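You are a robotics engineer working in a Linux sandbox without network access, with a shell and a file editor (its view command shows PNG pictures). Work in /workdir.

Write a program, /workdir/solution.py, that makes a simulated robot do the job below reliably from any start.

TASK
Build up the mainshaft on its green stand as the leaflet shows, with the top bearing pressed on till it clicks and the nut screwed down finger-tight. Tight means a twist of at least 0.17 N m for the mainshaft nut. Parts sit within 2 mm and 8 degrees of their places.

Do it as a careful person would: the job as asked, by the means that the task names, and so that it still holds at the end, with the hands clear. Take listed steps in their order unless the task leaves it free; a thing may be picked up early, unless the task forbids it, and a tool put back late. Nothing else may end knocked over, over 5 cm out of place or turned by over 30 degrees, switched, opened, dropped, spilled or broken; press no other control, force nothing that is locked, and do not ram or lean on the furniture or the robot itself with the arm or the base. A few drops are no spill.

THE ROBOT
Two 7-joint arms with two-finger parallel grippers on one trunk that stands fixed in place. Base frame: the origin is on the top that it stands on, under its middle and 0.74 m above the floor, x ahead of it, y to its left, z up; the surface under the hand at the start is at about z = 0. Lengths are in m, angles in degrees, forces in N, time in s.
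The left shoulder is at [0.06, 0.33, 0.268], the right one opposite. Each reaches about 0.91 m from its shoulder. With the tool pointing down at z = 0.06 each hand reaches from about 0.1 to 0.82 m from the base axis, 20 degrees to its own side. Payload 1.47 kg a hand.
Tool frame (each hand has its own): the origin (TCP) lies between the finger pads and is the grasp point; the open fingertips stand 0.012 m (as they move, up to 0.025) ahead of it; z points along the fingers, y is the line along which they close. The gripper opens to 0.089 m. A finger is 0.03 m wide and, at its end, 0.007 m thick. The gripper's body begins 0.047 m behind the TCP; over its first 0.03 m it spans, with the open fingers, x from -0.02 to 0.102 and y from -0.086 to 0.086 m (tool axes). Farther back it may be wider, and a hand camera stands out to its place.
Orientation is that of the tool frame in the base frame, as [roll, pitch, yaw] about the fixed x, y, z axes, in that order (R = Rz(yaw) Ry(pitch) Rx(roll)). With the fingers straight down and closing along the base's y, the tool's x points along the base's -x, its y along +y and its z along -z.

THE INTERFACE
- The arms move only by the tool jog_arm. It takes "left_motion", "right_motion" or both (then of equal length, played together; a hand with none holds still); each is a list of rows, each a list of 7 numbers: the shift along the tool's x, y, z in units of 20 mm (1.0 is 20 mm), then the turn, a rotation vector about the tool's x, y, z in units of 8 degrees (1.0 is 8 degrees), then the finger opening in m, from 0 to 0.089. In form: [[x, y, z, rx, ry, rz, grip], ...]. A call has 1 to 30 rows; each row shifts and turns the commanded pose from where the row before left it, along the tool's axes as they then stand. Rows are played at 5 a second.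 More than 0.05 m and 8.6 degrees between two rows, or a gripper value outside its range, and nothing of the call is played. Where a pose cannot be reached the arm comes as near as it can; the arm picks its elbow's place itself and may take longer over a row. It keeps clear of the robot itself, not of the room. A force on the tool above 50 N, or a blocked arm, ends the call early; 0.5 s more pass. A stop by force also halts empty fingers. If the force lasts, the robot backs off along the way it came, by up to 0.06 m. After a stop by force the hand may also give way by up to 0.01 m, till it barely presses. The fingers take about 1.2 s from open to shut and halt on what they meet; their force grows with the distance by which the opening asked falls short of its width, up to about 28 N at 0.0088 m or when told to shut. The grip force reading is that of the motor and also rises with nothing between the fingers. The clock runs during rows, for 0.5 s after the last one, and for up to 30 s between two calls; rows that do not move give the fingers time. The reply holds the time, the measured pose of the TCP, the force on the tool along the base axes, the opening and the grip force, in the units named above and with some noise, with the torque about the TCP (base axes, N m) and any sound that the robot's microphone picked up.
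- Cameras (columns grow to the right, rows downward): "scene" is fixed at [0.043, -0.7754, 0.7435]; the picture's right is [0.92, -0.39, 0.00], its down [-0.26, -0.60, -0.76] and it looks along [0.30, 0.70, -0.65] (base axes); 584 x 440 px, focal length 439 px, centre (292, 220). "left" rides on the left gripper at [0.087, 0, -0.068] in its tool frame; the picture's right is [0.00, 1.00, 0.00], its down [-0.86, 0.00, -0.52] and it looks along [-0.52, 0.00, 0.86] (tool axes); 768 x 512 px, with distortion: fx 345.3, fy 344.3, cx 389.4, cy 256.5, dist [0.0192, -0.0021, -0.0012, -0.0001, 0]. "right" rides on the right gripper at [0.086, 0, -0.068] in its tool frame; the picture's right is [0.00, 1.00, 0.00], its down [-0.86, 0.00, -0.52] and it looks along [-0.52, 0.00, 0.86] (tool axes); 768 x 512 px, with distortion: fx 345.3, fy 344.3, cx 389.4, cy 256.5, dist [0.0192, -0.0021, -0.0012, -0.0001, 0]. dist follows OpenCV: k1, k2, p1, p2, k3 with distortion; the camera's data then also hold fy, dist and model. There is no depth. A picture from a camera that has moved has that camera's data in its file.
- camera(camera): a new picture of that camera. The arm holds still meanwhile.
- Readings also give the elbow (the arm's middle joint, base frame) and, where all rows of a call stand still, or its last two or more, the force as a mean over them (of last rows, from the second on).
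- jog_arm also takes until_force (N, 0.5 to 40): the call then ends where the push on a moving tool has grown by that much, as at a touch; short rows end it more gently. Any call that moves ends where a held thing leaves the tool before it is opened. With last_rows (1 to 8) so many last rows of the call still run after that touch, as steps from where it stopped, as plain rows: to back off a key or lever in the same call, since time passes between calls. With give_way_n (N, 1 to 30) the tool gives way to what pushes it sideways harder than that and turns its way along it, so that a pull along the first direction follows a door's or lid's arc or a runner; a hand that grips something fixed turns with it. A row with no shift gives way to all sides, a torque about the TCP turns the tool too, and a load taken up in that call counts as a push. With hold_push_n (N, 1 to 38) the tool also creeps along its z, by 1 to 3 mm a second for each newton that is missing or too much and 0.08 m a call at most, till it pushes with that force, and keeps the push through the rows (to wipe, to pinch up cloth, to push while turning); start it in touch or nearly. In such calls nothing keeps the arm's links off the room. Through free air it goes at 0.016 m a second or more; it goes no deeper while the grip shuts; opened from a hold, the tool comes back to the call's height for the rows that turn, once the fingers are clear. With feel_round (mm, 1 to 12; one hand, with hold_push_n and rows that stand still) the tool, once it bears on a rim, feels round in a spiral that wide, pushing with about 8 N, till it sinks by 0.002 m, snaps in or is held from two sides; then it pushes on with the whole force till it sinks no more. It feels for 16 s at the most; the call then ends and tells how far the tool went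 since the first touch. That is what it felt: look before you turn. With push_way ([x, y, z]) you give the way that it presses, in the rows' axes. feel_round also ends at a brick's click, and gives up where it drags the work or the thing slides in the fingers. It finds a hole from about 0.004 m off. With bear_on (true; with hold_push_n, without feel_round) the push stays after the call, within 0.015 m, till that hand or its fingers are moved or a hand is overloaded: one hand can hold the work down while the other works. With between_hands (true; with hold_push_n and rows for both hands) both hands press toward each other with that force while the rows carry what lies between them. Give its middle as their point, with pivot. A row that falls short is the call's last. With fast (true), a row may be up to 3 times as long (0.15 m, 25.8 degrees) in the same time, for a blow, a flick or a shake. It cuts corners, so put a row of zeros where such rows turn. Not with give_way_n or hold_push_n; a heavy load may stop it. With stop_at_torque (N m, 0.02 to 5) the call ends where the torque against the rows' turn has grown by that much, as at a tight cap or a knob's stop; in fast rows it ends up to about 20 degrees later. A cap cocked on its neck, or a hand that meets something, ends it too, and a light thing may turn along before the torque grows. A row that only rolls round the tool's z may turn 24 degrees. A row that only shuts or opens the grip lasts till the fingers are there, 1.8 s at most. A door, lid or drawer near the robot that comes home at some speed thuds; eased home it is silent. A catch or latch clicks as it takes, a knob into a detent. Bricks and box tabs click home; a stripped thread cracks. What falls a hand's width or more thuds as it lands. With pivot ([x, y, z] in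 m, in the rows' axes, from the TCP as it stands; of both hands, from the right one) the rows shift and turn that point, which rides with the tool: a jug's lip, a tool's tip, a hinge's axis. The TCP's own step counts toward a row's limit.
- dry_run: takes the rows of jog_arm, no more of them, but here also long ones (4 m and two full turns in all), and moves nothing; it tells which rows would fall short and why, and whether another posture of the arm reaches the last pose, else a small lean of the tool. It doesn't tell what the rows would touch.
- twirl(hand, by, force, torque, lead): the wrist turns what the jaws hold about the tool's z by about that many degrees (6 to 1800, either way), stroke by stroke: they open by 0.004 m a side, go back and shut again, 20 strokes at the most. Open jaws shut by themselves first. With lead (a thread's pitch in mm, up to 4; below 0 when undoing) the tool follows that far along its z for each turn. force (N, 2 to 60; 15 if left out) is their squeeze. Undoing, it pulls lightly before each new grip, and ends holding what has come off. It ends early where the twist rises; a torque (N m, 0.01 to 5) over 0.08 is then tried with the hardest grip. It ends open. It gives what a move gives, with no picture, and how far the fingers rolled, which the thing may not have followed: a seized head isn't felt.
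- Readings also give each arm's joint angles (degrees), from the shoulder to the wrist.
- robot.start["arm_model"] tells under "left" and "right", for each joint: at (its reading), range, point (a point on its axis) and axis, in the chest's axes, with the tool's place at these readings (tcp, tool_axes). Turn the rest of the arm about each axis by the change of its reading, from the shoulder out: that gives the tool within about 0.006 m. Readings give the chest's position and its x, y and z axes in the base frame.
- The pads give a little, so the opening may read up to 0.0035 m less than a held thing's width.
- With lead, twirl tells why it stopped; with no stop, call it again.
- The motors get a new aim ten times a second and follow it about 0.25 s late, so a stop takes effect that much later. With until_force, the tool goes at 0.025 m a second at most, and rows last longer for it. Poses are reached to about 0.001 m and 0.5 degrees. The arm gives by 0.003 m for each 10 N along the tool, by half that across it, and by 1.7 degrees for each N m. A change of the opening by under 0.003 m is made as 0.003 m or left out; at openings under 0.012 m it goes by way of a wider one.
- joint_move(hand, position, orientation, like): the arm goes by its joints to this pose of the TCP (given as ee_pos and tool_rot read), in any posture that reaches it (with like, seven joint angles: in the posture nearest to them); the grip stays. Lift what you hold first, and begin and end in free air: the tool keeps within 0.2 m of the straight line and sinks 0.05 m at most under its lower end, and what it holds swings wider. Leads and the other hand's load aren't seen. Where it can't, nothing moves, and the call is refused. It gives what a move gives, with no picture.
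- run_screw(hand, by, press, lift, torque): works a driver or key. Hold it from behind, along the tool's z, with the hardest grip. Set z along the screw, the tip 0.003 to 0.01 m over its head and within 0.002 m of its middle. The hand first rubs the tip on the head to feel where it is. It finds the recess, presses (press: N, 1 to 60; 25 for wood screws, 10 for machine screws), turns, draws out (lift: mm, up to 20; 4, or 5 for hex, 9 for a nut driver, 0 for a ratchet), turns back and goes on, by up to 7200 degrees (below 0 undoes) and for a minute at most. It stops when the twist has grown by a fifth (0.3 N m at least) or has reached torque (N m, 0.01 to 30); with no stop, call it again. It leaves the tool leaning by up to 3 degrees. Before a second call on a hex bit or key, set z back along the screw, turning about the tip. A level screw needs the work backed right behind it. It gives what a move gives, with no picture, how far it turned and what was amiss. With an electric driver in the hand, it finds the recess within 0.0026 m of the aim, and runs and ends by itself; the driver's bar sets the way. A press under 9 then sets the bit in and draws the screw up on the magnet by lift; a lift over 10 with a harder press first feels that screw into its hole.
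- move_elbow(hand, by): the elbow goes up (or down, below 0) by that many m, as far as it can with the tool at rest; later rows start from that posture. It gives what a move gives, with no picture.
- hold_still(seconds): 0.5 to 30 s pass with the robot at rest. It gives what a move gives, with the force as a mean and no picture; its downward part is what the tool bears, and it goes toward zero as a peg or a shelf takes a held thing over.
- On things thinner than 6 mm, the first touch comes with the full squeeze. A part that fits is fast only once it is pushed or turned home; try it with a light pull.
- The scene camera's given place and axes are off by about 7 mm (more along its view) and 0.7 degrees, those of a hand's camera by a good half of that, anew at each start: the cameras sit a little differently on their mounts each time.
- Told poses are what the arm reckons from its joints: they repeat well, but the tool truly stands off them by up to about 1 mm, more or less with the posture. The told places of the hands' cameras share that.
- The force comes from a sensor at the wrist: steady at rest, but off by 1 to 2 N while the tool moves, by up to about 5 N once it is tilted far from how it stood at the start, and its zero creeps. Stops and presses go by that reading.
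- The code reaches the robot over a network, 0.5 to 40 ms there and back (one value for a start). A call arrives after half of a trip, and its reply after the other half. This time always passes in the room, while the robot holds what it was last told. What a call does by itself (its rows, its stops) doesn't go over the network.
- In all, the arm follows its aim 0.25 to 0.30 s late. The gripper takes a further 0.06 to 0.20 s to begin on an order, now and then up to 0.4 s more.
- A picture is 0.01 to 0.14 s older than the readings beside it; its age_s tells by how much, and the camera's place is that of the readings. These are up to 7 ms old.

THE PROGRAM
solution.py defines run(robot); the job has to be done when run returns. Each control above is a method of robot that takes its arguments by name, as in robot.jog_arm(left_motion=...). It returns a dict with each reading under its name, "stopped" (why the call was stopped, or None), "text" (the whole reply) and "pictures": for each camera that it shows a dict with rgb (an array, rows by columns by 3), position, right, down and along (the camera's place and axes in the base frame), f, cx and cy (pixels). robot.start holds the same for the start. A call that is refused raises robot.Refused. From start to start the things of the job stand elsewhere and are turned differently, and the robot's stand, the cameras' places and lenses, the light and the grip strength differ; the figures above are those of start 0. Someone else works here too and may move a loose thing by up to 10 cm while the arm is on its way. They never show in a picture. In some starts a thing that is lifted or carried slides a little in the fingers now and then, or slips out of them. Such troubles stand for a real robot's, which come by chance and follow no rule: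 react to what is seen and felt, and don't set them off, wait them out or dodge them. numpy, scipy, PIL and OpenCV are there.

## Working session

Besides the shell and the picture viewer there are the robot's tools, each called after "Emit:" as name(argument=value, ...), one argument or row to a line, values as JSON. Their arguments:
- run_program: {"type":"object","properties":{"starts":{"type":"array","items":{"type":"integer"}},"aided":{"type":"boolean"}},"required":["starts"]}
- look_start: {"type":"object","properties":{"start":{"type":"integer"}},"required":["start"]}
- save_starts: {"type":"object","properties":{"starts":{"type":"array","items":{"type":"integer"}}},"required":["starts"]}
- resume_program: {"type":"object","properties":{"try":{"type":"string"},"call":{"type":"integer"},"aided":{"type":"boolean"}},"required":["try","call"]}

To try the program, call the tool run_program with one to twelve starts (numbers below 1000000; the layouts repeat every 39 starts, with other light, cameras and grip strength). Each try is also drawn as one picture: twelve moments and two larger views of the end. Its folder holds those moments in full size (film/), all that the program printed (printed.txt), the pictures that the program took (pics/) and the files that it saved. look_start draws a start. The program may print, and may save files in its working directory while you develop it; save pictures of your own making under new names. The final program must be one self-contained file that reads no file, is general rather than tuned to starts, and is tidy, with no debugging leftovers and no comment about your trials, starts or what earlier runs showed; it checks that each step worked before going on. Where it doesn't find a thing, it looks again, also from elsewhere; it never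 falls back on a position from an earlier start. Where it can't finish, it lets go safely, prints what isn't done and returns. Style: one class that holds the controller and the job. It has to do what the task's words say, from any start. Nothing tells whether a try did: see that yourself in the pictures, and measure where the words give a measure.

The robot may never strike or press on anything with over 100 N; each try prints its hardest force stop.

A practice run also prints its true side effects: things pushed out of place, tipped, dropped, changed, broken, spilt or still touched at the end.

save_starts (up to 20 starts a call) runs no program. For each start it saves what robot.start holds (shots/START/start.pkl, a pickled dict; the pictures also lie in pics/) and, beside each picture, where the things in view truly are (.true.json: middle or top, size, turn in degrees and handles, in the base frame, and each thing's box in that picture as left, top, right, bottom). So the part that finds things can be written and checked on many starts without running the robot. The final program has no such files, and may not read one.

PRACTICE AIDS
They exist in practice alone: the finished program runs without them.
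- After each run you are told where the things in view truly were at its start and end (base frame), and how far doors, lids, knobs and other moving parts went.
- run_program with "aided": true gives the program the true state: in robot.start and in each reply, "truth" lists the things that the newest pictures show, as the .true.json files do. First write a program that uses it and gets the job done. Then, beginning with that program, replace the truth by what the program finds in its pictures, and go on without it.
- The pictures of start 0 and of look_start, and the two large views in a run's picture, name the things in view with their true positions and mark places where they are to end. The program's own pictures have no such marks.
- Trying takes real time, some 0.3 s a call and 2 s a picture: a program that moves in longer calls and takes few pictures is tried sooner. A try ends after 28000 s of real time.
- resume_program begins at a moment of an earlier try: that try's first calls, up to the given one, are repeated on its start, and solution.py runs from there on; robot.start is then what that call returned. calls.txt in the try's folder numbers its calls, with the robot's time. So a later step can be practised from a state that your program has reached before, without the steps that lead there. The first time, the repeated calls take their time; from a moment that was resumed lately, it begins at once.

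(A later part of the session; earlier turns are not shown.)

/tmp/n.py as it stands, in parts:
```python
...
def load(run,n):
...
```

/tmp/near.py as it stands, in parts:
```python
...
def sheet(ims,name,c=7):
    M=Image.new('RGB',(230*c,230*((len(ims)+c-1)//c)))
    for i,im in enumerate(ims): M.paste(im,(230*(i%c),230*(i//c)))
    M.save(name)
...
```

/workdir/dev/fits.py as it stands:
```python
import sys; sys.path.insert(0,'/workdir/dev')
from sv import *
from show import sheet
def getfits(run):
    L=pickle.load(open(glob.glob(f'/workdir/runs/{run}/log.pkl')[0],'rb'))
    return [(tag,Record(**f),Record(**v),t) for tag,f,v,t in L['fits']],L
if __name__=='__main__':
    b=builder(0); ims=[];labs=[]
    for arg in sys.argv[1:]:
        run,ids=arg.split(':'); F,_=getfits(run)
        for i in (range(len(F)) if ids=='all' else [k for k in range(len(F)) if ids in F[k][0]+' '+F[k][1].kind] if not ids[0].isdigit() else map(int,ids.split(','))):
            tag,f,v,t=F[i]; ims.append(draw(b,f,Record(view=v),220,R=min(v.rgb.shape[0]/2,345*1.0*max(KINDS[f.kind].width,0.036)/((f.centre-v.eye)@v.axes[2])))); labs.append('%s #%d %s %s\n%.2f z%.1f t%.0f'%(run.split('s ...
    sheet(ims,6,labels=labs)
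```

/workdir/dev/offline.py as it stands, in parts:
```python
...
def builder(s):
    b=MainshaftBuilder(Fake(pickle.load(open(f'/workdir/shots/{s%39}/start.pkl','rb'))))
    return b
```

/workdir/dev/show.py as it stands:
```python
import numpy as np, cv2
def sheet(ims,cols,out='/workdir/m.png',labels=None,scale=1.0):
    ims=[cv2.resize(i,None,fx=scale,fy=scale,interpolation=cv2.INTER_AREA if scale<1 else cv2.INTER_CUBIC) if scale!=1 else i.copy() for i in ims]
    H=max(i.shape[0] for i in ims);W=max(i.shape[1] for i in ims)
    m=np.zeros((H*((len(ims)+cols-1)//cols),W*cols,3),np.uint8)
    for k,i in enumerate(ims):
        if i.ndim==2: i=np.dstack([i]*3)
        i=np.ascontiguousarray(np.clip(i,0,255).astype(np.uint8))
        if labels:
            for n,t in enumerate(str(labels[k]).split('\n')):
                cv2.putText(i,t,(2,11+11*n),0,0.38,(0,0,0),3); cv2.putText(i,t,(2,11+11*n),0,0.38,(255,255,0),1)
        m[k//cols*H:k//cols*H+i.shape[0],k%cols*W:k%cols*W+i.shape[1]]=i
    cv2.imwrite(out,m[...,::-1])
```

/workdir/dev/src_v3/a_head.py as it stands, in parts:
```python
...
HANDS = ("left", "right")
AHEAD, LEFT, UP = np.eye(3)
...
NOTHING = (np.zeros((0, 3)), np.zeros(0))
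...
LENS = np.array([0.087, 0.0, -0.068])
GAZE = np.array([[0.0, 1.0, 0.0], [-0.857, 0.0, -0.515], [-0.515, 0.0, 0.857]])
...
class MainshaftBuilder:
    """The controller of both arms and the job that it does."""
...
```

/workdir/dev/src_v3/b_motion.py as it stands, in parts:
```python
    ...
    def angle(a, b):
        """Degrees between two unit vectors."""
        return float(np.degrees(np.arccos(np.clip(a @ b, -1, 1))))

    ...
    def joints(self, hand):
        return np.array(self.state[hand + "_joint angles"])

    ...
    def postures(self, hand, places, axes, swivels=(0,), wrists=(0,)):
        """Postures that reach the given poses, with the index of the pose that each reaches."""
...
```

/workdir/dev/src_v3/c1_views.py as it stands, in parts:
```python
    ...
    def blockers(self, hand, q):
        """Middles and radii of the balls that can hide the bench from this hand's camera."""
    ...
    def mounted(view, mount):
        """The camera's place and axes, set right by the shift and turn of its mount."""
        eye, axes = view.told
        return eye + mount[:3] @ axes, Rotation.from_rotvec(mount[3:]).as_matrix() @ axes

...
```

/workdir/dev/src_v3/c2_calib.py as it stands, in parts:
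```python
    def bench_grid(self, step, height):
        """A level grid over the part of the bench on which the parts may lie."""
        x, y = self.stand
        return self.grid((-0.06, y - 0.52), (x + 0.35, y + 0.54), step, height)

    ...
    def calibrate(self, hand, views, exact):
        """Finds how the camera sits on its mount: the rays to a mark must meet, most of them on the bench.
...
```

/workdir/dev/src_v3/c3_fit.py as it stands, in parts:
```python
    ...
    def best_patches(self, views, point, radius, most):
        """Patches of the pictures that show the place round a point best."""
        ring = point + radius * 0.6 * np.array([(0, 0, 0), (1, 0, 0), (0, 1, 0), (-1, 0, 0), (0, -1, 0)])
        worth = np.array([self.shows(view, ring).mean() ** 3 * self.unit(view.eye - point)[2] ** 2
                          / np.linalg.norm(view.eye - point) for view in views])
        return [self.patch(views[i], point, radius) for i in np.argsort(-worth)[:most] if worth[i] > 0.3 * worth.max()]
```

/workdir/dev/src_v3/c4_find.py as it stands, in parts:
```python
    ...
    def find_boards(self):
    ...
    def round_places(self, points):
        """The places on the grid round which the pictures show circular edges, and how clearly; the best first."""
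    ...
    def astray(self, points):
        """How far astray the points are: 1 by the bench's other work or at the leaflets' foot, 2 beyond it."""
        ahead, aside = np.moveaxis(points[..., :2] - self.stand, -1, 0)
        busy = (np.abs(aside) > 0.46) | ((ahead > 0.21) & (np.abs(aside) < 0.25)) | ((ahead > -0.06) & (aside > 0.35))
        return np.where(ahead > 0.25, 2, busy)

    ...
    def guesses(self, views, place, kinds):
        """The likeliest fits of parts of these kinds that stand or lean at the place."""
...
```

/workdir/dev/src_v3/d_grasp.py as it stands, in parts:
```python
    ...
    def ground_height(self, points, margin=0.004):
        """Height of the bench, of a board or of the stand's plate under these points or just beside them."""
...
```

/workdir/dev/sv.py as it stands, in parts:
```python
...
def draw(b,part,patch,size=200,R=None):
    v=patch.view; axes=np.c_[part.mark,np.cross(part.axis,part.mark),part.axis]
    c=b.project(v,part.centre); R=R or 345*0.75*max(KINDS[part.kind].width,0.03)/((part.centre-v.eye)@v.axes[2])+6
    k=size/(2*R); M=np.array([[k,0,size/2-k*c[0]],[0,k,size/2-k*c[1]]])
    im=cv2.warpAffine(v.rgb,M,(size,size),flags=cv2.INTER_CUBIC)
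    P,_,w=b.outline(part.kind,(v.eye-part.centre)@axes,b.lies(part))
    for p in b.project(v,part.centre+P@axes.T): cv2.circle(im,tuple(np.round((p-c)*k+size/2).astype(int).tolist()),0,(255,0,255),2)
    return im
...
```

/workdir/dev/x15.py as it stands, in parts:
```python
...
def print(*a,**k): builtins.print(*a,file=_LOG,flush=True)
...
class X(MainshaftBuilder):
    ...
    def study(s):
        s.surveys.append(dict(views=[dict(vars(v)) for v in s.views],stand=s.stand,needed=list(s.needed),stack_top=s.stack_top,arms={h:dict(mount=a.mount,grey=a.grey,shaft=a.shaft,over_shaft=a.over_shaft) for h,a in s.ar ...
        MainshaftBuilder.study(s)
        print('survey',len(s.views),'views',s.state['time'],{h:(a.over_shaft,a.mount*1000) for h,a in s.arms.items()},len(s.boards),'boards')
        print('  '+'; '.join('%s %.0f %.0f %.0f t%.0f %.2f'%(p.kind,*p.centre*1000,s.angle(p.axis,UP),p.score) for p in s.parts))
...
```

```bash
cd /workdir; cat > /tmp/sv2.py <<'E'
import sys; sys.path.insert(0,'/workdir/dev')
from fits import *
def restored(run,k):
    L=pickle.load(open(f'/workdir/runs/{run}/log.pkl','rb')); n=int(run.split('start')[-1]); b=builder(n); d=L['surveys'][k]
    b.views=[Record(**v) for v in d['views']]; b.stand=d['stand']; b.needed=list(d['needed']); b.stack_top=d['stack_top']
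    for h,a in d['arms'].items(): vars(b.arms[h]).update(a)
    return b
if __name__=='__main__':
  ims=[];labs=[]
  for run,true in (('063_start243',(0.458,-0.076,0.007)),('063_start245',(0.479,0.292,0.012))):
    for k in (0,1):
        b=restored(run,k); b.find_boards(); true=np.array(true)
        pl=b.round_places(b.bench_grid(0.002,0.022))
        near=[(i,(p*1000).round(),round(v,2)) for i,(p,v) in enumerate(pl) if np.linalg.norm((p-true)[:2])<0.02]
        print(run,k,len(pl),'places; near',near,'votes',[round(v,2) for p,v in pl[:30]])
        P=b.best_patches(b.views,true,0.042,5)
        for g in b.guesses(b.views,np.r_[true[:2],0.022],['nut']): print('   guess',(g.centre*1000).round(),'tilt %.0f score %.2f'%(b.angle(g.axis,UP),g.score),np.round(g.raw,2),'astray',b.astray(g.centre))
        for i in range(6):
            if i<len(P): ims.append(draw(b,g,P[i],200,R=345*0.035/np.linalg.norm(P[i].view.eye-true))); labs.append('%s %d d%.2f'%(run[-3:],k,np.linalg.norm(P[i].view.eye-true)))
            else: ims.append(np.zeros((200,200,3),np.uint8)); labs.append('')
  sheet(ims,6,labels=labs)
E
python /tmp/sv2.py; grep -n "def bench_grid" -A6 src/*.py
```

```text
063_start243 0 216 places; near [(23, array([450., -76.,  22.]), np.float64(0.41))] votes [np.float64(1.2), np.float64(1.1), np.float64(1.09), np.float64(1.08), np.float64(1.07), np.float64(1.06), np.float64(1.0), np.float64(0.99), np.float64(0.99), np.float64(0.81), np.float64(0.78), np.float64(0.72), np.float64(0.67), np.float64(0.58), np.float64(0.5), np.float64(0.49), np.float64(0.48), np.float64(0.48), np.float64(0.47), np.float64(0.46), np.float64(0.45), np.float64(0.43), np.float64(0.41), np.float64(0.41), np.float64(0.38), np.float64(0.38), np.float64(0.37), np.float64(0.37), np.float64(0.37), np.float64(0.37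)]
   guess [459. -77.   5.] tilt 2 score 0.58 [0.58 0.   0.  ] astray 0
063_start243 1 208 places; near [(17, array([454., -68.,  22.]), np.float64(0.48))] votes [np.float64(1.17), np.float64(1.13), np.float64(1.09), np.float64(1.08), np.float64(1.04), np.float64(0.98), np.float64(0.97), np.float64(0.95), np.float64(0.83), np.float64(0.75), np.float64(0.71), np.float64(0.7), np.float64(0.63), np.float64(0.63), np.float64(0.59), np.float64(0.5), np.float64(0.49), np.float64(0.48), np.float64(0.48), np.float64(0.47), np.float64(0.47), np.float64(0.44), np.float64(0.42), np.float64(0.42), np.float64(0.42), np.float64(0.4), np.float64(0.39), np.float64(0.38), np.float64(0.37), np.float64(0.37)]
   guess [456. -75.   8.] tilt 1 score 0.78 [0.78 0.   0.  ] astray 0
063_start245 0 266 places; near [(27, array([482., 303.,  22.]), np.float64(0.37))] votes [np.float64(1.17), np.float64(1.17), np.float64(1.13), np.float64(1.1), np.float64(1.01), np.float64(0.98), np.float64(0.97), np.float64(0.96), np.float64(0.92), np.float64(0.85), np.float64(0.72), np.float64(0.65), np.float64(0.64), np.float64(0.59), np.float64(0.54), np.float64(0.5), np.float64(0.48), np.float64(0.48), np.float64(0.46), np.float64(0.46), np.float64(0.44), np.float64(0.43), np.float64(0.42), np.float64(0.41), np.float64(0.41), np.float64(0.4), np.float64(0.38), np.float64(0.37), np.float64(0.37), np.float64(0.36)]
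063_start245 1 268 places; near [(39, array([480., 297.,  22.]), np.float64(0.36))] votes [np.float64(1.19), np.float64(1.18), np.float64(1.15), np.float64(1.1), np.float64(1.05), np.float64(0.98), np.float64(0.97), np.float64(0.96), np.float64(0.86), np.float64(0.82), np.float64(0.81), np.float64(0.72), np.float64(0.7), np.float64(0.62), np.float64(0.52), np.float64(0.52), np.float64(0.5), np.float64(0.48), np.float64(0.46), np.float64(0.45), np.float64(0.44), np.float64(0.42), np.float64(0.41), np.float64(0.4), np.float64(0.4), np.float64(0.4), np.float64(0.4), np.float64(0.4), np.float64(0.39), np.float64(0.39)]
src/c2_calib.py:2:    def bench_grid(self, step, height):
src/c2_calib.py-3-        """A level grid over the part of the bench on which the parts may lie."""
src/c2_calib.py-4-        x, y = self.stand
src/c2_calib.py-5-        return self.grid((-0.06, y - 0.52), (x + 0.35, y + 0.54), step, height)
src/c2_calib.py-6-
src/c2_calib.py-7-    def bench_grey(self, views):
src/c2_calib.py-8-        """The colour that the grey bench has in these pictures."""
```

View /workdir/m.png

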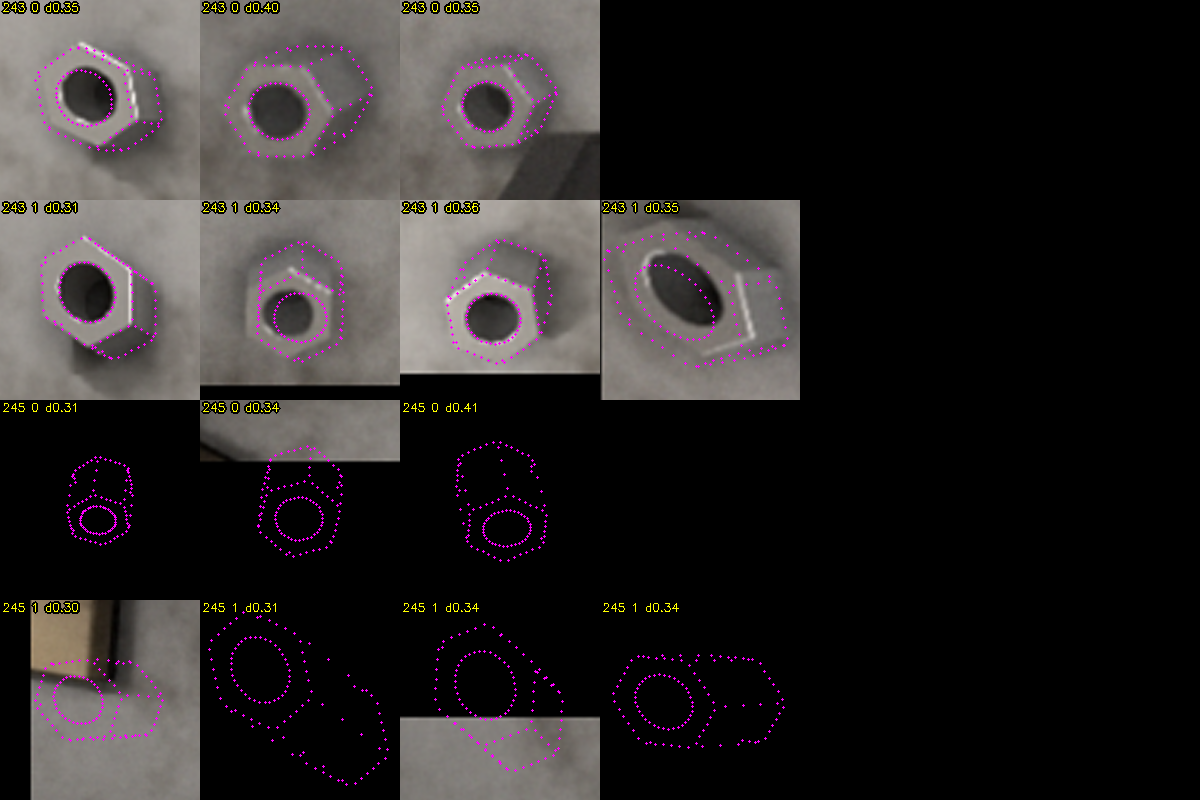

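```bash
cd /workdir; grep -n "def park" -A14 src/b_motion.py | head -50; cat > /tmp/sv3.py <<'E'
import sys,json; sys.path.insert(0,'/workdir/dev'); sys.path.insert(0,'/tmp')
from sv2 import *
def real_views(run,like):
    b=restored(like,0); T={int(l.split()[0]):float(l.split()[1]) for l in open(f'/workdir/runs/{run}/calls.txt')}; V=[]
    for f in sorted(glob.glob(f'/workdir/runs/{run}/pics/*.json'),key=lambda f:int(f.split('/')[-1].split('_')[0])):
        n=int(f.split('/')[-1].split('_')[0]); d=json.load(open(f)); h=f.split('_')[-1][:-5]
        if h=='scene' or n==0 or n not in T: continue
        V.append((n,T[n],h,d,f))
    return b,V
def view(b,e):
    n,t,h,d,f=e; eye,axes=np.array(d['position']),np.array([d['right'],d['down'],d['along']])
    v=Record(hand=h,rgb=cv2.imread(f[:-4]+'png')[...,::-1].copy(),told=(eye,axes),focal=np.array([d['f'],d['fy']]),centre=np.array([d['cx'],d['cy']]),dist=np.array(d['dist']),t=t,n=n)
    v.eye,v.axes=b.mounted(v,b.arms[h].mount); A=Rotation.from_matrix(axes.T@GAZE).as_matrix()
    q,_=b.postures(h,(eye-A@LENS)[None],A[None],(0,-30,30),(0,-70,70))
    if len(q):
        q=q[np.argmin(np.abs(q[:,2])+np.abs(q[:,4]))]; o=HANDS[h=='left']; b.joints=lambda name:b.arms[name].rest if hasattr(b.arms[name],'rest') else MainshaftBuilder.joints(b,name)
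        m,r=b.blockers(h,q[None]); v.blockers=(m[0],r)
    else: v.blockers=NOTHING
    return v
if __name__=='__main__':
    for run,like in (('062_start243','063_start243'),('062_start245','063_start245')):
        b,V=real_views(run,like); print(run,' '.join('%d%s:%.0f/z%.0f'%(n,h[0],t,d['position'][2]*100) for n,t,h,d,f in V if t<95 or (740 if '243' in run else 1060)<t))
E
python /tmp/sv3.py
```

```text
341:    def parked(self, hand):
342-        return np.abs(self.joints(hand) - self.rest(hand))[:6].max() < 12
343-
344:    def park(self, hand):
345-        return self.parked(hand) or self.travel(hand, self.rest(hand))
346-
062_start243 4r:4/z42 7l:7/z42 9r:10/z42 13l:12/z30 15l:15/z30 17l:17/z30 20l:22/z30 22l:26/z30 26r:29/z33 28r:31/z33 30r:33/z33 33r:36/z33 35r:37/z33 37r:39/z33 41r:46/z30 43r:48/z30 45r:50/z30 49r:56/z30 53r:60/z30 56r:85/z30 60r:88/z30 62r:90/z30 65r:93/z33 619r:813/z33 621r:815/z33 624r:817/z25 626r:819/z25 628r:822/z25 630r:827/z25 632r:829/z25 635r:835/z25 637r:837/z25 640r:841/z25 644l:845/z25 646l:848/z25 648l:850/z25 650l:856/z25 652l:860/z25 654l:868/z25 656l:870/z25 658l:873/z25 661r:906/z25 663r:906/z25 668r:916/z18 671r:919/z30 673r:924/z30 675r:925/z30 677r:928/z30 679r:932/z30 682r:936/z30 685r:942/z30 687r:946/z30 691l:949/z30 693l:953/z30 695l:956/z30 697l:960/z30 699l:966/z30 702l:967/z30 704l:968/z25 707r:1005/z25 709r:1009/z25 711r:1009/z25 716r:1013/z14 720r:1017/z29 722r:1019/z30 724r:1021/z29 727r:1022/z29 729r:1023/z30 731r:1024/z29 733r:1025/z30 736r:1029/z30 740l:1034/z29 742l:1035/z29 744l:1037/z29 748l:1046/z29 750l:1049/z29 754r:1057/z25 756r:1059/z25 758r:1062/z25 762r:1067/z22 766r:1078/z23 770r:1084/z22 772r:1116/z19 781r:1125/z22 785r:1130/z23 788r:1134/z27 790r:1134/z27 792r:1136/z27 794r:1139/z27 796r:1141/z27 799r:1144/z27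 801r:1144/z26 804r:1146/z27 808l:1150/z27 810l:1153/z27 813l:1156/z27 816l:1160/z27 818l:1162/z27 821r:1164/z25 823r:1166/z25 825r:1172/z25 827r:1175/z25 832r:1182/z22 836r:1189/z22 838r:1193/z18 847r:1208/z22 849r:1210/z18 858r:1250/z22 862r:1256/z22 864r:1258/z19 872r:1265/z27 874r:1268/z27 876r:1270/z27 878r:1273/z27 880r:1276/z27 883r:1281/z27 887r:1287/z27 890r:1292/z27 893l:1294/z27 895l:1296/z27 897l:1299/z27 899l:1301/z27 901l:1304/z27 903l:1304/z27 906r:1307/z25 908r:1310/z25 910r:1312/z25 912r:1315/z25 916r:1319/z18 918r:1322/z15 926r:1330/z35 945r:1350/z33 947r:1353/z33 951r:1359/z18 953r:1360/z14 962r:1368/z35 997r:1412/z33 999r:1414/z33 1003r:1417/z17 1005r:1420/z14 1014r:1430/z35 1037r:1459/z33 1039r:1461/z33 1055r:1481/z33 1057r:1484/z33 1061r:1492/z18 1063r:1494/z15 1071r:1522/z35 1077r:1528/z33 1079r:1531/z33 1083r:1533/z21 1085r:1535/z18 1089r:1540/z26 1091r:1543/z26 1093r:1544/z26 1095r:1546/z26 1097r:1548/z26 1101r:1552/z26 1103r:1555/z26 1106r:1557/z26 1109l:1560/z26 1111l:1562/z26 1113l:1564/z26 1115l:1568/z26 1117l:1570/z26 1119l:1573/z26 1122r:1577/z25 1124r:1579/z25 1126r:1582/z25 1130r:1587/z22 1134r:1591/z22 1136r:1593/z19 1145r:1626/z22 1147r:1628/z19 1157r:1640/z22 1159r:1642/z19 1168r:1658/z22 1170r:1662/z19 1173r:1665/z28 1175r:1668/z28 1177r:1670/z28 1179r:1673/z27 1181r:1676/z28 1183r:1680/z28 1186r:1685/z27 1188r:1687/z28 1191l:1691/z28 1193l:1695/z28 1195l:1698/z28 1197l:1700/z27 1199l:1731/z27 1201l:1733/z27 1204r:1735/z25 1206r:1738/z25 1214l:1745/z22 1218l:1750/z26 1220l:1752/z26 1222l:1755/z26 1224l:1758/z26 1226l:1758/z26 1228l:1760/z26 1232r:1765/z26 1234r:1768/z26 1236r:1769/z26 1238r:1771/z26 1241r:1774/z26 1243r:1776/z26 1245r:1778/z26 1248r:1780/z26 1250r:1782/z25 1252r:1784/z25 1254r:1786/z25 1256r:1789/z25 1259l:1794/z25 1261l:1796/z25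 1267r:1806/z22 1269r:1808/z19 1279r:1826/z22 1281r:1827/z19 1291r:1845/z22 1293r:1852/z19 1302r:1886/z22 1304r:1888/z19 1313r:1902/z22 1315r:1908/z19 1323r:1921/z25 1325r:1923/z25 1327r:1924/z25 1330r:1928/z25 1333r:1936/z25 1335r:1938/z25 1337r:1940/z25 1340r:1944/z25 1345l:1977/z25 1347l:1980/z25 1349l:1982/z25 1351l:1985/z25 1353l:1987/z25 1355l:1989/z25 1357l:1993/z25 1362r:2000/z25 1364r:2002/z25 1366r:2008/z25 1368r:2010/z29 1370r:2014/z29 1373r:2018/z29 1375r:2019/z29 1377r:2022/z29 1379r:2027/z29 1382r:2032/z29 1384r:2035/z29 1389l:2041/z29 1391l:2074/z29 1393l:2076/z29 1395l:2077/z29 1397l:2080/z29 1399l:2083/z29 1402r:2086/z25 1404r:2088/z25 1406r:2108/z25 1408r:2110/z25 1412r:2114/z16 1415r:2117/z27 1417r:2119/z27 1419r:2183/z27 1421r:2250/z27 1423r:2254/z27 1426r:2280/z27 1429r:2285/z27 1431r:2288/z27
062_start245 3r:2/z42 8l:9/z33 10l:11/z33 13l:13/z33 15l:15/z33 17l:17/z33 20l:20/z33 22l:23/z30 24l:24/z30 27l:26/z30 29l:29/z30 31l:32/z30 34l:39/z30 37l:49/z30 40l:53/z30 47r:59/z33 49r:61/z33 51r:63/z33 54r:65/z33 56r:67/z33 58r:70/z33 62r:75/z30 64r:76/z30 67r:81/z30 70r:86/z30 814l:1085/z33 816l:1088/z33 819l:1092/z27 821l:1095/z27 824l:1099/z27 826l:1101/z27 828l:1103/z27 831l:1108/z27 833l:1110/z27 836l:1113/z27 839r:1118/z27 841r:1121/z27 843r:1123/z27 845r:1125/z27 848r:1127/z27 850r:1152/z27 853r:1153/z27 856r:1156/z27 858r:1157/z25 860r:1159/z25 865l:1166/z25 867l:1168/z25 870l:1174/z25 872l:1176/z25 874l:1180/z25 877l:1182/z25 880l:1186/z25 882l:1188/z25 884l:1191/z25 886l:1195/z25 890r:1199/z25 892r:1224/z25 894r:1224/z25 897r:1227/z25 899r:1230/z25 901r:1232/z25 903r:1235/z25 905r:1237/z25 910r:1240/z18 914r:1245/z27 916r:1248/z27 918r:1249/z27 920r:1252/z27 923r:1255/z27 925r:1258/z27 927r:1322/z27 929r:1393/z27 933l:1414/z27 935l:1416/z27 937l:1420/z27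 939l:1423/z27
```

```bash
cd /workdir; cat > /tmp/sv4.py <<'E'
import sys; sys.path.insert(0,'/tmp')
from sv3 import *
from multiprocessing import Pool
SETS={243:[(13,53),(624,663),(671,711),(720,758),(788,827),(872,912),(1089,1126),(1173,1206),(1218,1261),(1323,1364),(1368,1408)],245:[(8,70),(819,860),(865,905),(914,941)]}
def job(a):
    n,lo,hi,kind,true=a; true=np.array(true)
    b,V=real_views(f'062_start{n}',f'063_start{n}'); b.views=[view(b,e) for e in V if lo<=e[0]<=hi]
    pickle.dump([vars(v) for v in b.views],open(f'/tmp/views_{n}_{lo}.pkl','wb'))
    b.find_boards(); out='%d %d %s boards %s\n'%(n,lo,kind,[((x.centre*1000).round().tolist(),(x.half*1000).round().tolist()) for x in b.boards])
    for h in (0.022,0.014):
        pl=b.round_places(b.bench_grid(0.002,h)); out+='   h%.3f %s\n'%(h,[(i,((p-true)[:2]*1000).round().tolist(),round(float(v),2)) for i,(p,v) in enumerate(pl) if np.linalg.norm((p-true)[:2])<0.02])
    P=b.best_patches(b.views,true,0.042,5); G=b.guesses(b.views,np.r_[true[:2],0.022],[kind])
    for g in G: out+='   guess %s tilt %.0f score %.2f %s ground %.3f'%((g.centre*1000).round(),b.angle(g.axis,UP),g.score,np.round(g.raw,2),b.ground_height(true[None])[0])
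    g=G[0] if G else Record(kind=kind,centre=true,axis=UP,mark=AHEAD)
    return out+' patches %d'%len(P),[draw(b,g,p,130,R=345*0.035/np.linalg.norm(p.view.eye-true)) for p in P]+[np.zeros((130,130,3),np.uint8)]*(5-len(P))
if __name__=='__main__':
    cv2.setNumThreads(1)
    A=[(243,*s,'spacer',(0.191,-0.025,0.015)) for s in SETS[243][:6]]+[(243,*s,'nut',(0.458,-0.076,0.007)) for s in SETS[243][6:]]+[(245,*s,'nut',(0.479,0.292,0.012)) for s in SETS[245]]
    R=Pool(4).map(job,A); ims=[]
    for o,i in R: print(o); ims+=i
    sheet(ims,10)
E
nproc; time python /tmp/sv4.py
```

```text
2
243 13 spacer boards [([276.0, -144.0], [127.0, 125.0]), ([277.0, -553.0], [126.0, 126.0])]
   h0.022 [(11, [-1.0, 1.0], 0.72)]
   h0.014 [(10, [1.0, -1.0], 0.75)]
   guess [190. -25.  13.] tilt 1 score 0.78 [0.78 0.   0.  ] ground 0.009 patches 5
243 624 spacer boards [([276.0, -144.0], [125.0, 127.0]), ([277.0, -554.0], [127.0, 126.0])]
   h0.022 [(3, [1.0, 1.0], 0.66)]
   h0.014 [(3, [1.0, -1.0], 0.69)]
   guess [191. -25.  14.] tilt 1 score 0.81 [0.81 0.   0.  ] ground 0.009 patches 4
243 671 spacer boards [([276.0, -145.0], [128.0, 127.0]), ([276.0, -553.0], [127.0, 126.0])]
   h0.022 [(3, [1.0, -1.0], 0.7)]
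   h0.014 [(3, [1.0, -1.0], 0.73)]
   guess [190. -26.  13.] tilt 0 score 0.80 [0.8 0.  0. ] ground 0.009 patches 5
243 720 spacer boards [([277.0, -144.0], [127.0, 126.0]), ([277.0, -554.0], [126.0, 127.0])]
   h0.022 [(3, [1.0, -1.0], 0.7)]
   h0.014 [(3, [1.0, -1.0], 0.71)]
   guess [191. -25.  15.] tilt 1 score 0.74 [0.74 0.   0.  ] ground 0.009 patches 4
243 788 spacer boards [([277.0, -553.0], [126.0, 126.0]), ([276.0, -144.0], [127.0, 127.0])]
   h0.022 [(3, [1.0, 1.0], 0.67)]
   h0.014 [(3, [1.0, -1.0], 0.71)]
   guess [190. -25.  14.] tilt 1 score 0.79 [0.79 0.   0.  ] ground 0.009 patches 5
243 872 spacer boards [([277.0, -554.0], [127.0, 126.0]), ([275.0, -144.0], [127.0, 126.0])]
   h0.022 [(3, [-1.0, -1.0], 0.71)]
   h0.014 [(3, [1.0, -1.0], 0.73)]
   guess [190. -25.  13.] tilt 2 score 0.76 [0.76 0.   0.  ] ground 0.009 patches 5
243 1089 nut boards [([276.0, -144.0], [127.0, 127.0]), ([276.0, -554.0], [127.0, 127.0])]
   h0.022 [(5, [-4.0, 4.0], 0.45)]
   h0.014 [(0, [-2.0, -0.0], 0.58)]
   guess [457. -77.   5.] tilt 1 score 0.67 [0.67 0.   0.  ] ground 0.000 patches 4
243 1173 nut boards [([275.0, -144.0], [126.0, 127.0]), ([276.0, -554.0], [125.0, 127.0])]
   h0.022 [(11, [-6.0, 6.0], 0.42)]
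   h0.014 [(3, [-2.0, -0.0], 0.56)]
   guess [456. -77.   6.] tilt 5 score 0.52 [0.52 0.   0.  ] ground 0.000 patches 4
243 1218 nut boards [([277.0, -143.0], [126.0, 126.0]), ([276.0, -554.0], [125.0, 127.0])]
   h0.022 [(8, [-4.0, 2.0], 0.47)]
   h0.014 [(2, [-2.0, -0.0], 0.59)]
   guess [457. -77.   6.] tilt 2 score 0.65 [0.65 0.   0.  ] ground 0.000 patches 5
243 1323 nut boards [([276.0, -144.0], [127.0, 125.0]), ([275.0, -551.0], [130.0, 126.0])]
   h0.022 [(4, [-4.0, 4.0], 0.48)]
   h0.014 [(2, [-2.0, -0.0], 0.55)]
   guess [457. -77.   6.] tilt 2 score 0.62 [0.62 0.   0.  ] ground 0.000 patches 5
243 1368 nut boards [([276.0, -144.0], [127.0, 127.0]), ([276.0, -553.0], [126.0, 127.0])]
   h0.022 [(5, [-4.0, 6.0], 0.44)]
   h0.014 [(5, [-2.0, -0.0], 0.5)]
   guess [456. -77.   6.] tilt 3 score 0.61 [0.61 0.   0.  ] ground 0.000 patches 5
245 8 nut boards [([345.0, 210.0], [129.0, 127.0]), ([327.0, -205.0], [127.0, 126.0])]
   h0.022 [(28, [3.0, 13.0], 0.37)]
   h0.014 [(23, [5.0, 9.0], 0.4)]
   guess [477. 295.   7.] tilt 5 score 0.22 [0.22 0.   0.  ] ground 0.000 patches 3
245 819 nut boards [([345.0, 211.0], [128.0, 127.0]), ([326.0, -205.0], [125.0, 127.0])]
   h0.022 [(12, [9.0, 9.0], 0.42)]
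   h0.014 [(12, [7.0, 7.0], 0.44)]
 patches 2
245 865 nut boards [([345.0, 211.0], [127.0, 127.0]), ([327.0, -204.0], [126.0, 126.0])]
   h0.022 [(14, [3.0, 3.0], 0.39)]
   h0.014 [(11, [5.0, 3.0], 0.41)]
   guess [482. 292.   2.] tilt 0 score 0.25 [0.25 0.   0.  ] ground 0.000 patches 4
245 914 nut boards [([345.0, 211.0], [127.0, 127.0]), ([327.0, -205.0], [126.0, 125.0])]
   h0.022 [(24, [1.0, -3.0], 0.32), (33, [-1.0, 11.0], 0.31)]
   h0.014 [(16, [5.0, 5.0], 0.36)]
   guess [484. 294.   1.] tilt 3 score 0.24 [0.27 0.   0.  ] ground 0.000 patches 2
real	1m19.280s
user	2m30.156s
sys	0m4.641s
```

View /workdir/m.png

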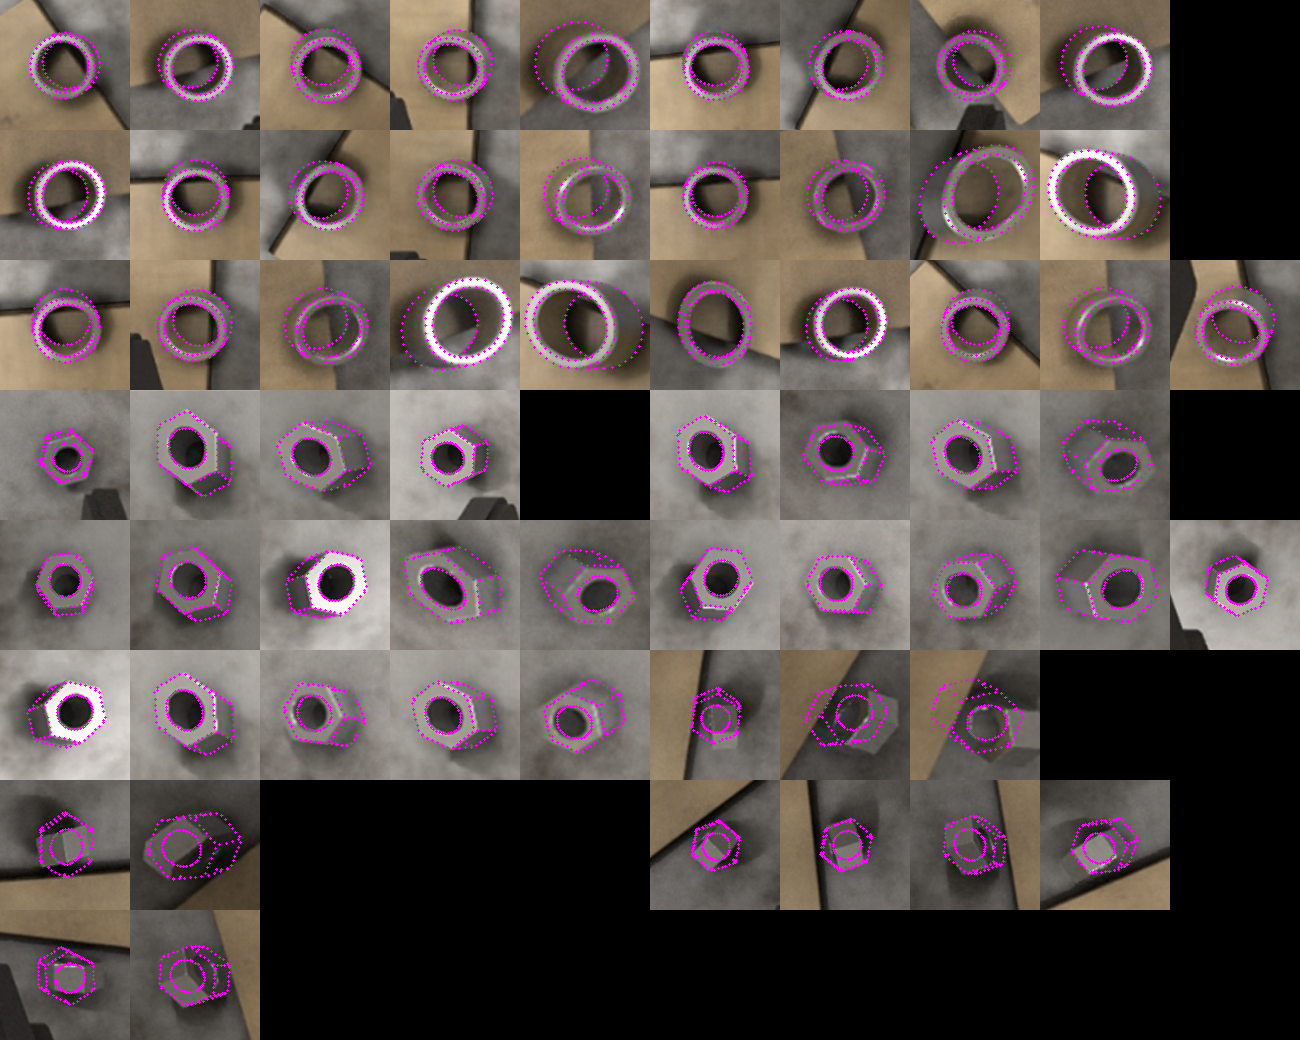

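```bash
cd /workdir; sed -n 1,43p src/c2_calib.py; cat > /tmp/sv5.py <<'E'
import sys; sys.path.insert(0,'/tmp')
from sv3 import *
np.set_printoptions(suppress=True,precision=2,linewidth=200)
b=restored('063_start243',0); V=[Record(**v) for v in pickle.load(open('/tmp/views_243_13.pkl','rb'))]
for h in HANDS:
    print(h,'rerun',b.arms[h].mount*1000,b.arms[h].grey)
    W=[v for v in V if v.hand==h]
    for v in W: v.eye,v.axes=v.told
    b.calibrate(h,W,6 if h=='right' else 0); print(h,'real ',b.arms[h].mount*1000,b.arms[h].grey,len(W),'marks',len(b.dbg[1]),'on ground',b.dbg[2].sum(),'level',b.dbg[3])
b.views=V; b.study(); print('; '.join('%s %.0f %.0f %.0f t%.0f %.2f'%(p.kind,*p.centre*1000,b.angle(p.axis,UP),p.score) for p in b.parts))
for g in b.guesses(V,np.array([0.191,-0.025,0.022]),['spacer']): print(g.centre*1000,g.score,g.raw)
sheet([cv2.resize(v.rgb,(384,256)) for v in V if v.hand=='left'],3)
E
python /tmp/sv5.py
```

```text
    def bench_grid(self, step, height):
        """A level grid over the part of the bench on which the parts may lie."""
        x, y = self.stand
        return self.grid((-0.06, y - 0.52), (x + 0.35, y + 0.54), step, height)

    def bench_grey(self, views):
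        """The colour that the grey bench has in these pictures."""
        points = self.bench_grid(0.01, 0).reshape(-1, 3)
        colours = np.vstack([self.sample(view.rgb, self.project(view, points))[self.shows(view, points)]
                             for view in views]) + 8.0
        warmth = colours[:, 0] / colours[:, 2]
        return np.median(colours[warmth < np.percentile(warmth, 45)], axis=0)

    def tint(self, view, colours):
        """Colours beside the bench's: the logarithms of red and of blue over green, and of the brightness."""
        mix = np.array([[1, 0, 1 / 3], [-1, -1, 1 / 3], [0, 1, 1 / 3]])
        return np.log((colours + 8.0) / self.arms[view.hand].grey) @ mix

    def common_marks(self, views):
        """Marks on the bench that show in two pictures: both indices, and the pixels in each."""
        points, flats, marks = self.bench_grid(0.001, 0.004), [], []
        for view in views:
            flat, seen = self.from_above(view, np.log(view.rgb.mean(axis=2, dtype=np.float32) + 12), points)
            fine = cv2.GaussianBlur(flat, (0, 0), 1.2) - cv2.GaussianBlur(flat, (0, 0), 6)
            seen &= self.unit(view.eye - points)[..., 2] > 0.6
            flats.append(((128 + 127 * np.tanh(fine / 0.15)).astype(np.uint8),
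                          cv2.erode(seen.astype(np.uint8), np.ones((25, 25), np.uint8), borderValue=0)))
        for i, j in zip(*np.triu_indices(len(views), 1)):
            (a, in_a), (b, in_b) = flats[i], flats[j]
            here = cv2.goodFeaturesToTrack(a, 150, 0.002, 14, mask=in_a & in_b, blockSize=9)
            if here is None:
                continue
            there = cv2.calcOpticalFlowPyrLK(a, b, here, None, winSize=(21, 21), maxLevel=2)[0]
            window = np.mgrid[-9:10:2, -9:10:2].reshape(2, -1).T
            patches = [self.sample(image.astype(np.float32), at + window) for image, at in ((a, here), (b, there))]
            alike = np.prod([self.unit(p - p.mean(axis=1, keepdims=True)) for p in patches], axis=0).sum(axis=1)
            good = (alike > 0.85) & (np.linalg.norm(there - here, axis=2)[:, 0] < 25)
            pixels = [self.project(views[k], points[0, 0] + 0.001 * np.c_[at[good, 0, ::-1], np.zeros(good.sum())])
                      for k, at in ((i, here), (j, there))]
            marks += [(i, j, *pair) for pair in np.hstack(pixels)]
        return np.array(marks).reshape(-1, 6)

left rerun [ 0.76  2.07  1.02 -0.15  2.86 -4.77] [172. 167. 162.]
left real  [ 3.85 -3.81 42.45 -1.35  3.63 -4.14] [172.  168.  162.5] 5 marks 766 on ground 60 level 0.00425
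right rerun [ 1.19 -1.92  6.05 -0.71  7.59 -6.32] [180. 175. 171.]
right real  [ 0.95 -2.13  6.03 -0.28  6.97 -6.2 ] [183. 178. 174.] 11 marks 4092 on ground 3040 level 0.0012500000000000011
bearing 68 -712 7 t0 1.05; blue 277 -456 22 t0 1.01; copper 190 -471 19 t0 0.97; yellow 327 -350 8 t0 0.96; brass 275 -556 20 t0 0.96; brass 190 -231 20 t0 0.93; green 400 -373 8 t0 0.91; needle 318 -241 22 t0 0.76; red 360 -146 22 t0 0.75; needle 386 -629 22 t0 0.80; hub 185 -730 9 t0 0.66; shift -0 -195 12 t0 0.64; washer 275 -61 19 t0 0.20; nut 172 -9 17 t7 0.26
```

View /workdir/m.png

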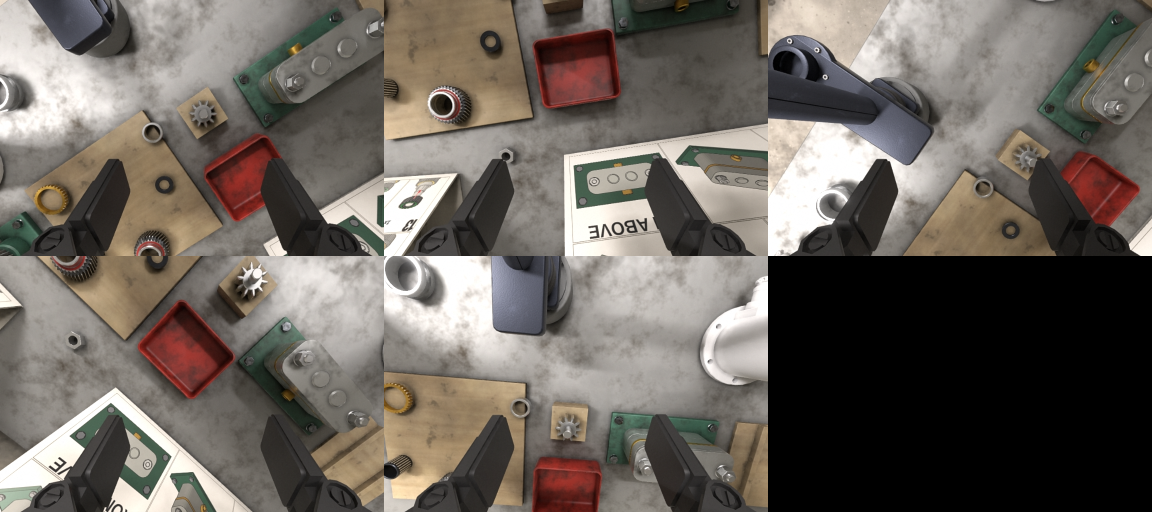

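```bash
cd /workdir; md5sum solution.py dev/final_v3.py; wc -l solution.py src/*; diff -r src dev/src_v3 && echo same
```

```text
5821bf01c14e2dacde318ccd30ed0c6a  solution.py
5821bf01c14e2dacde318ccd30ed0c6a  dev/final_v3.py
  1867 solution.py
   145 src/a_head.py
   346 src/b_motion.py
   174 src/c1_views.py
    78 src/c2_calib.py
   113 src/c3_fit.py
   402 src/c4_find.py
   126 src/d_grasp.py
   516 src/e_job.py
  3767 total
same
```

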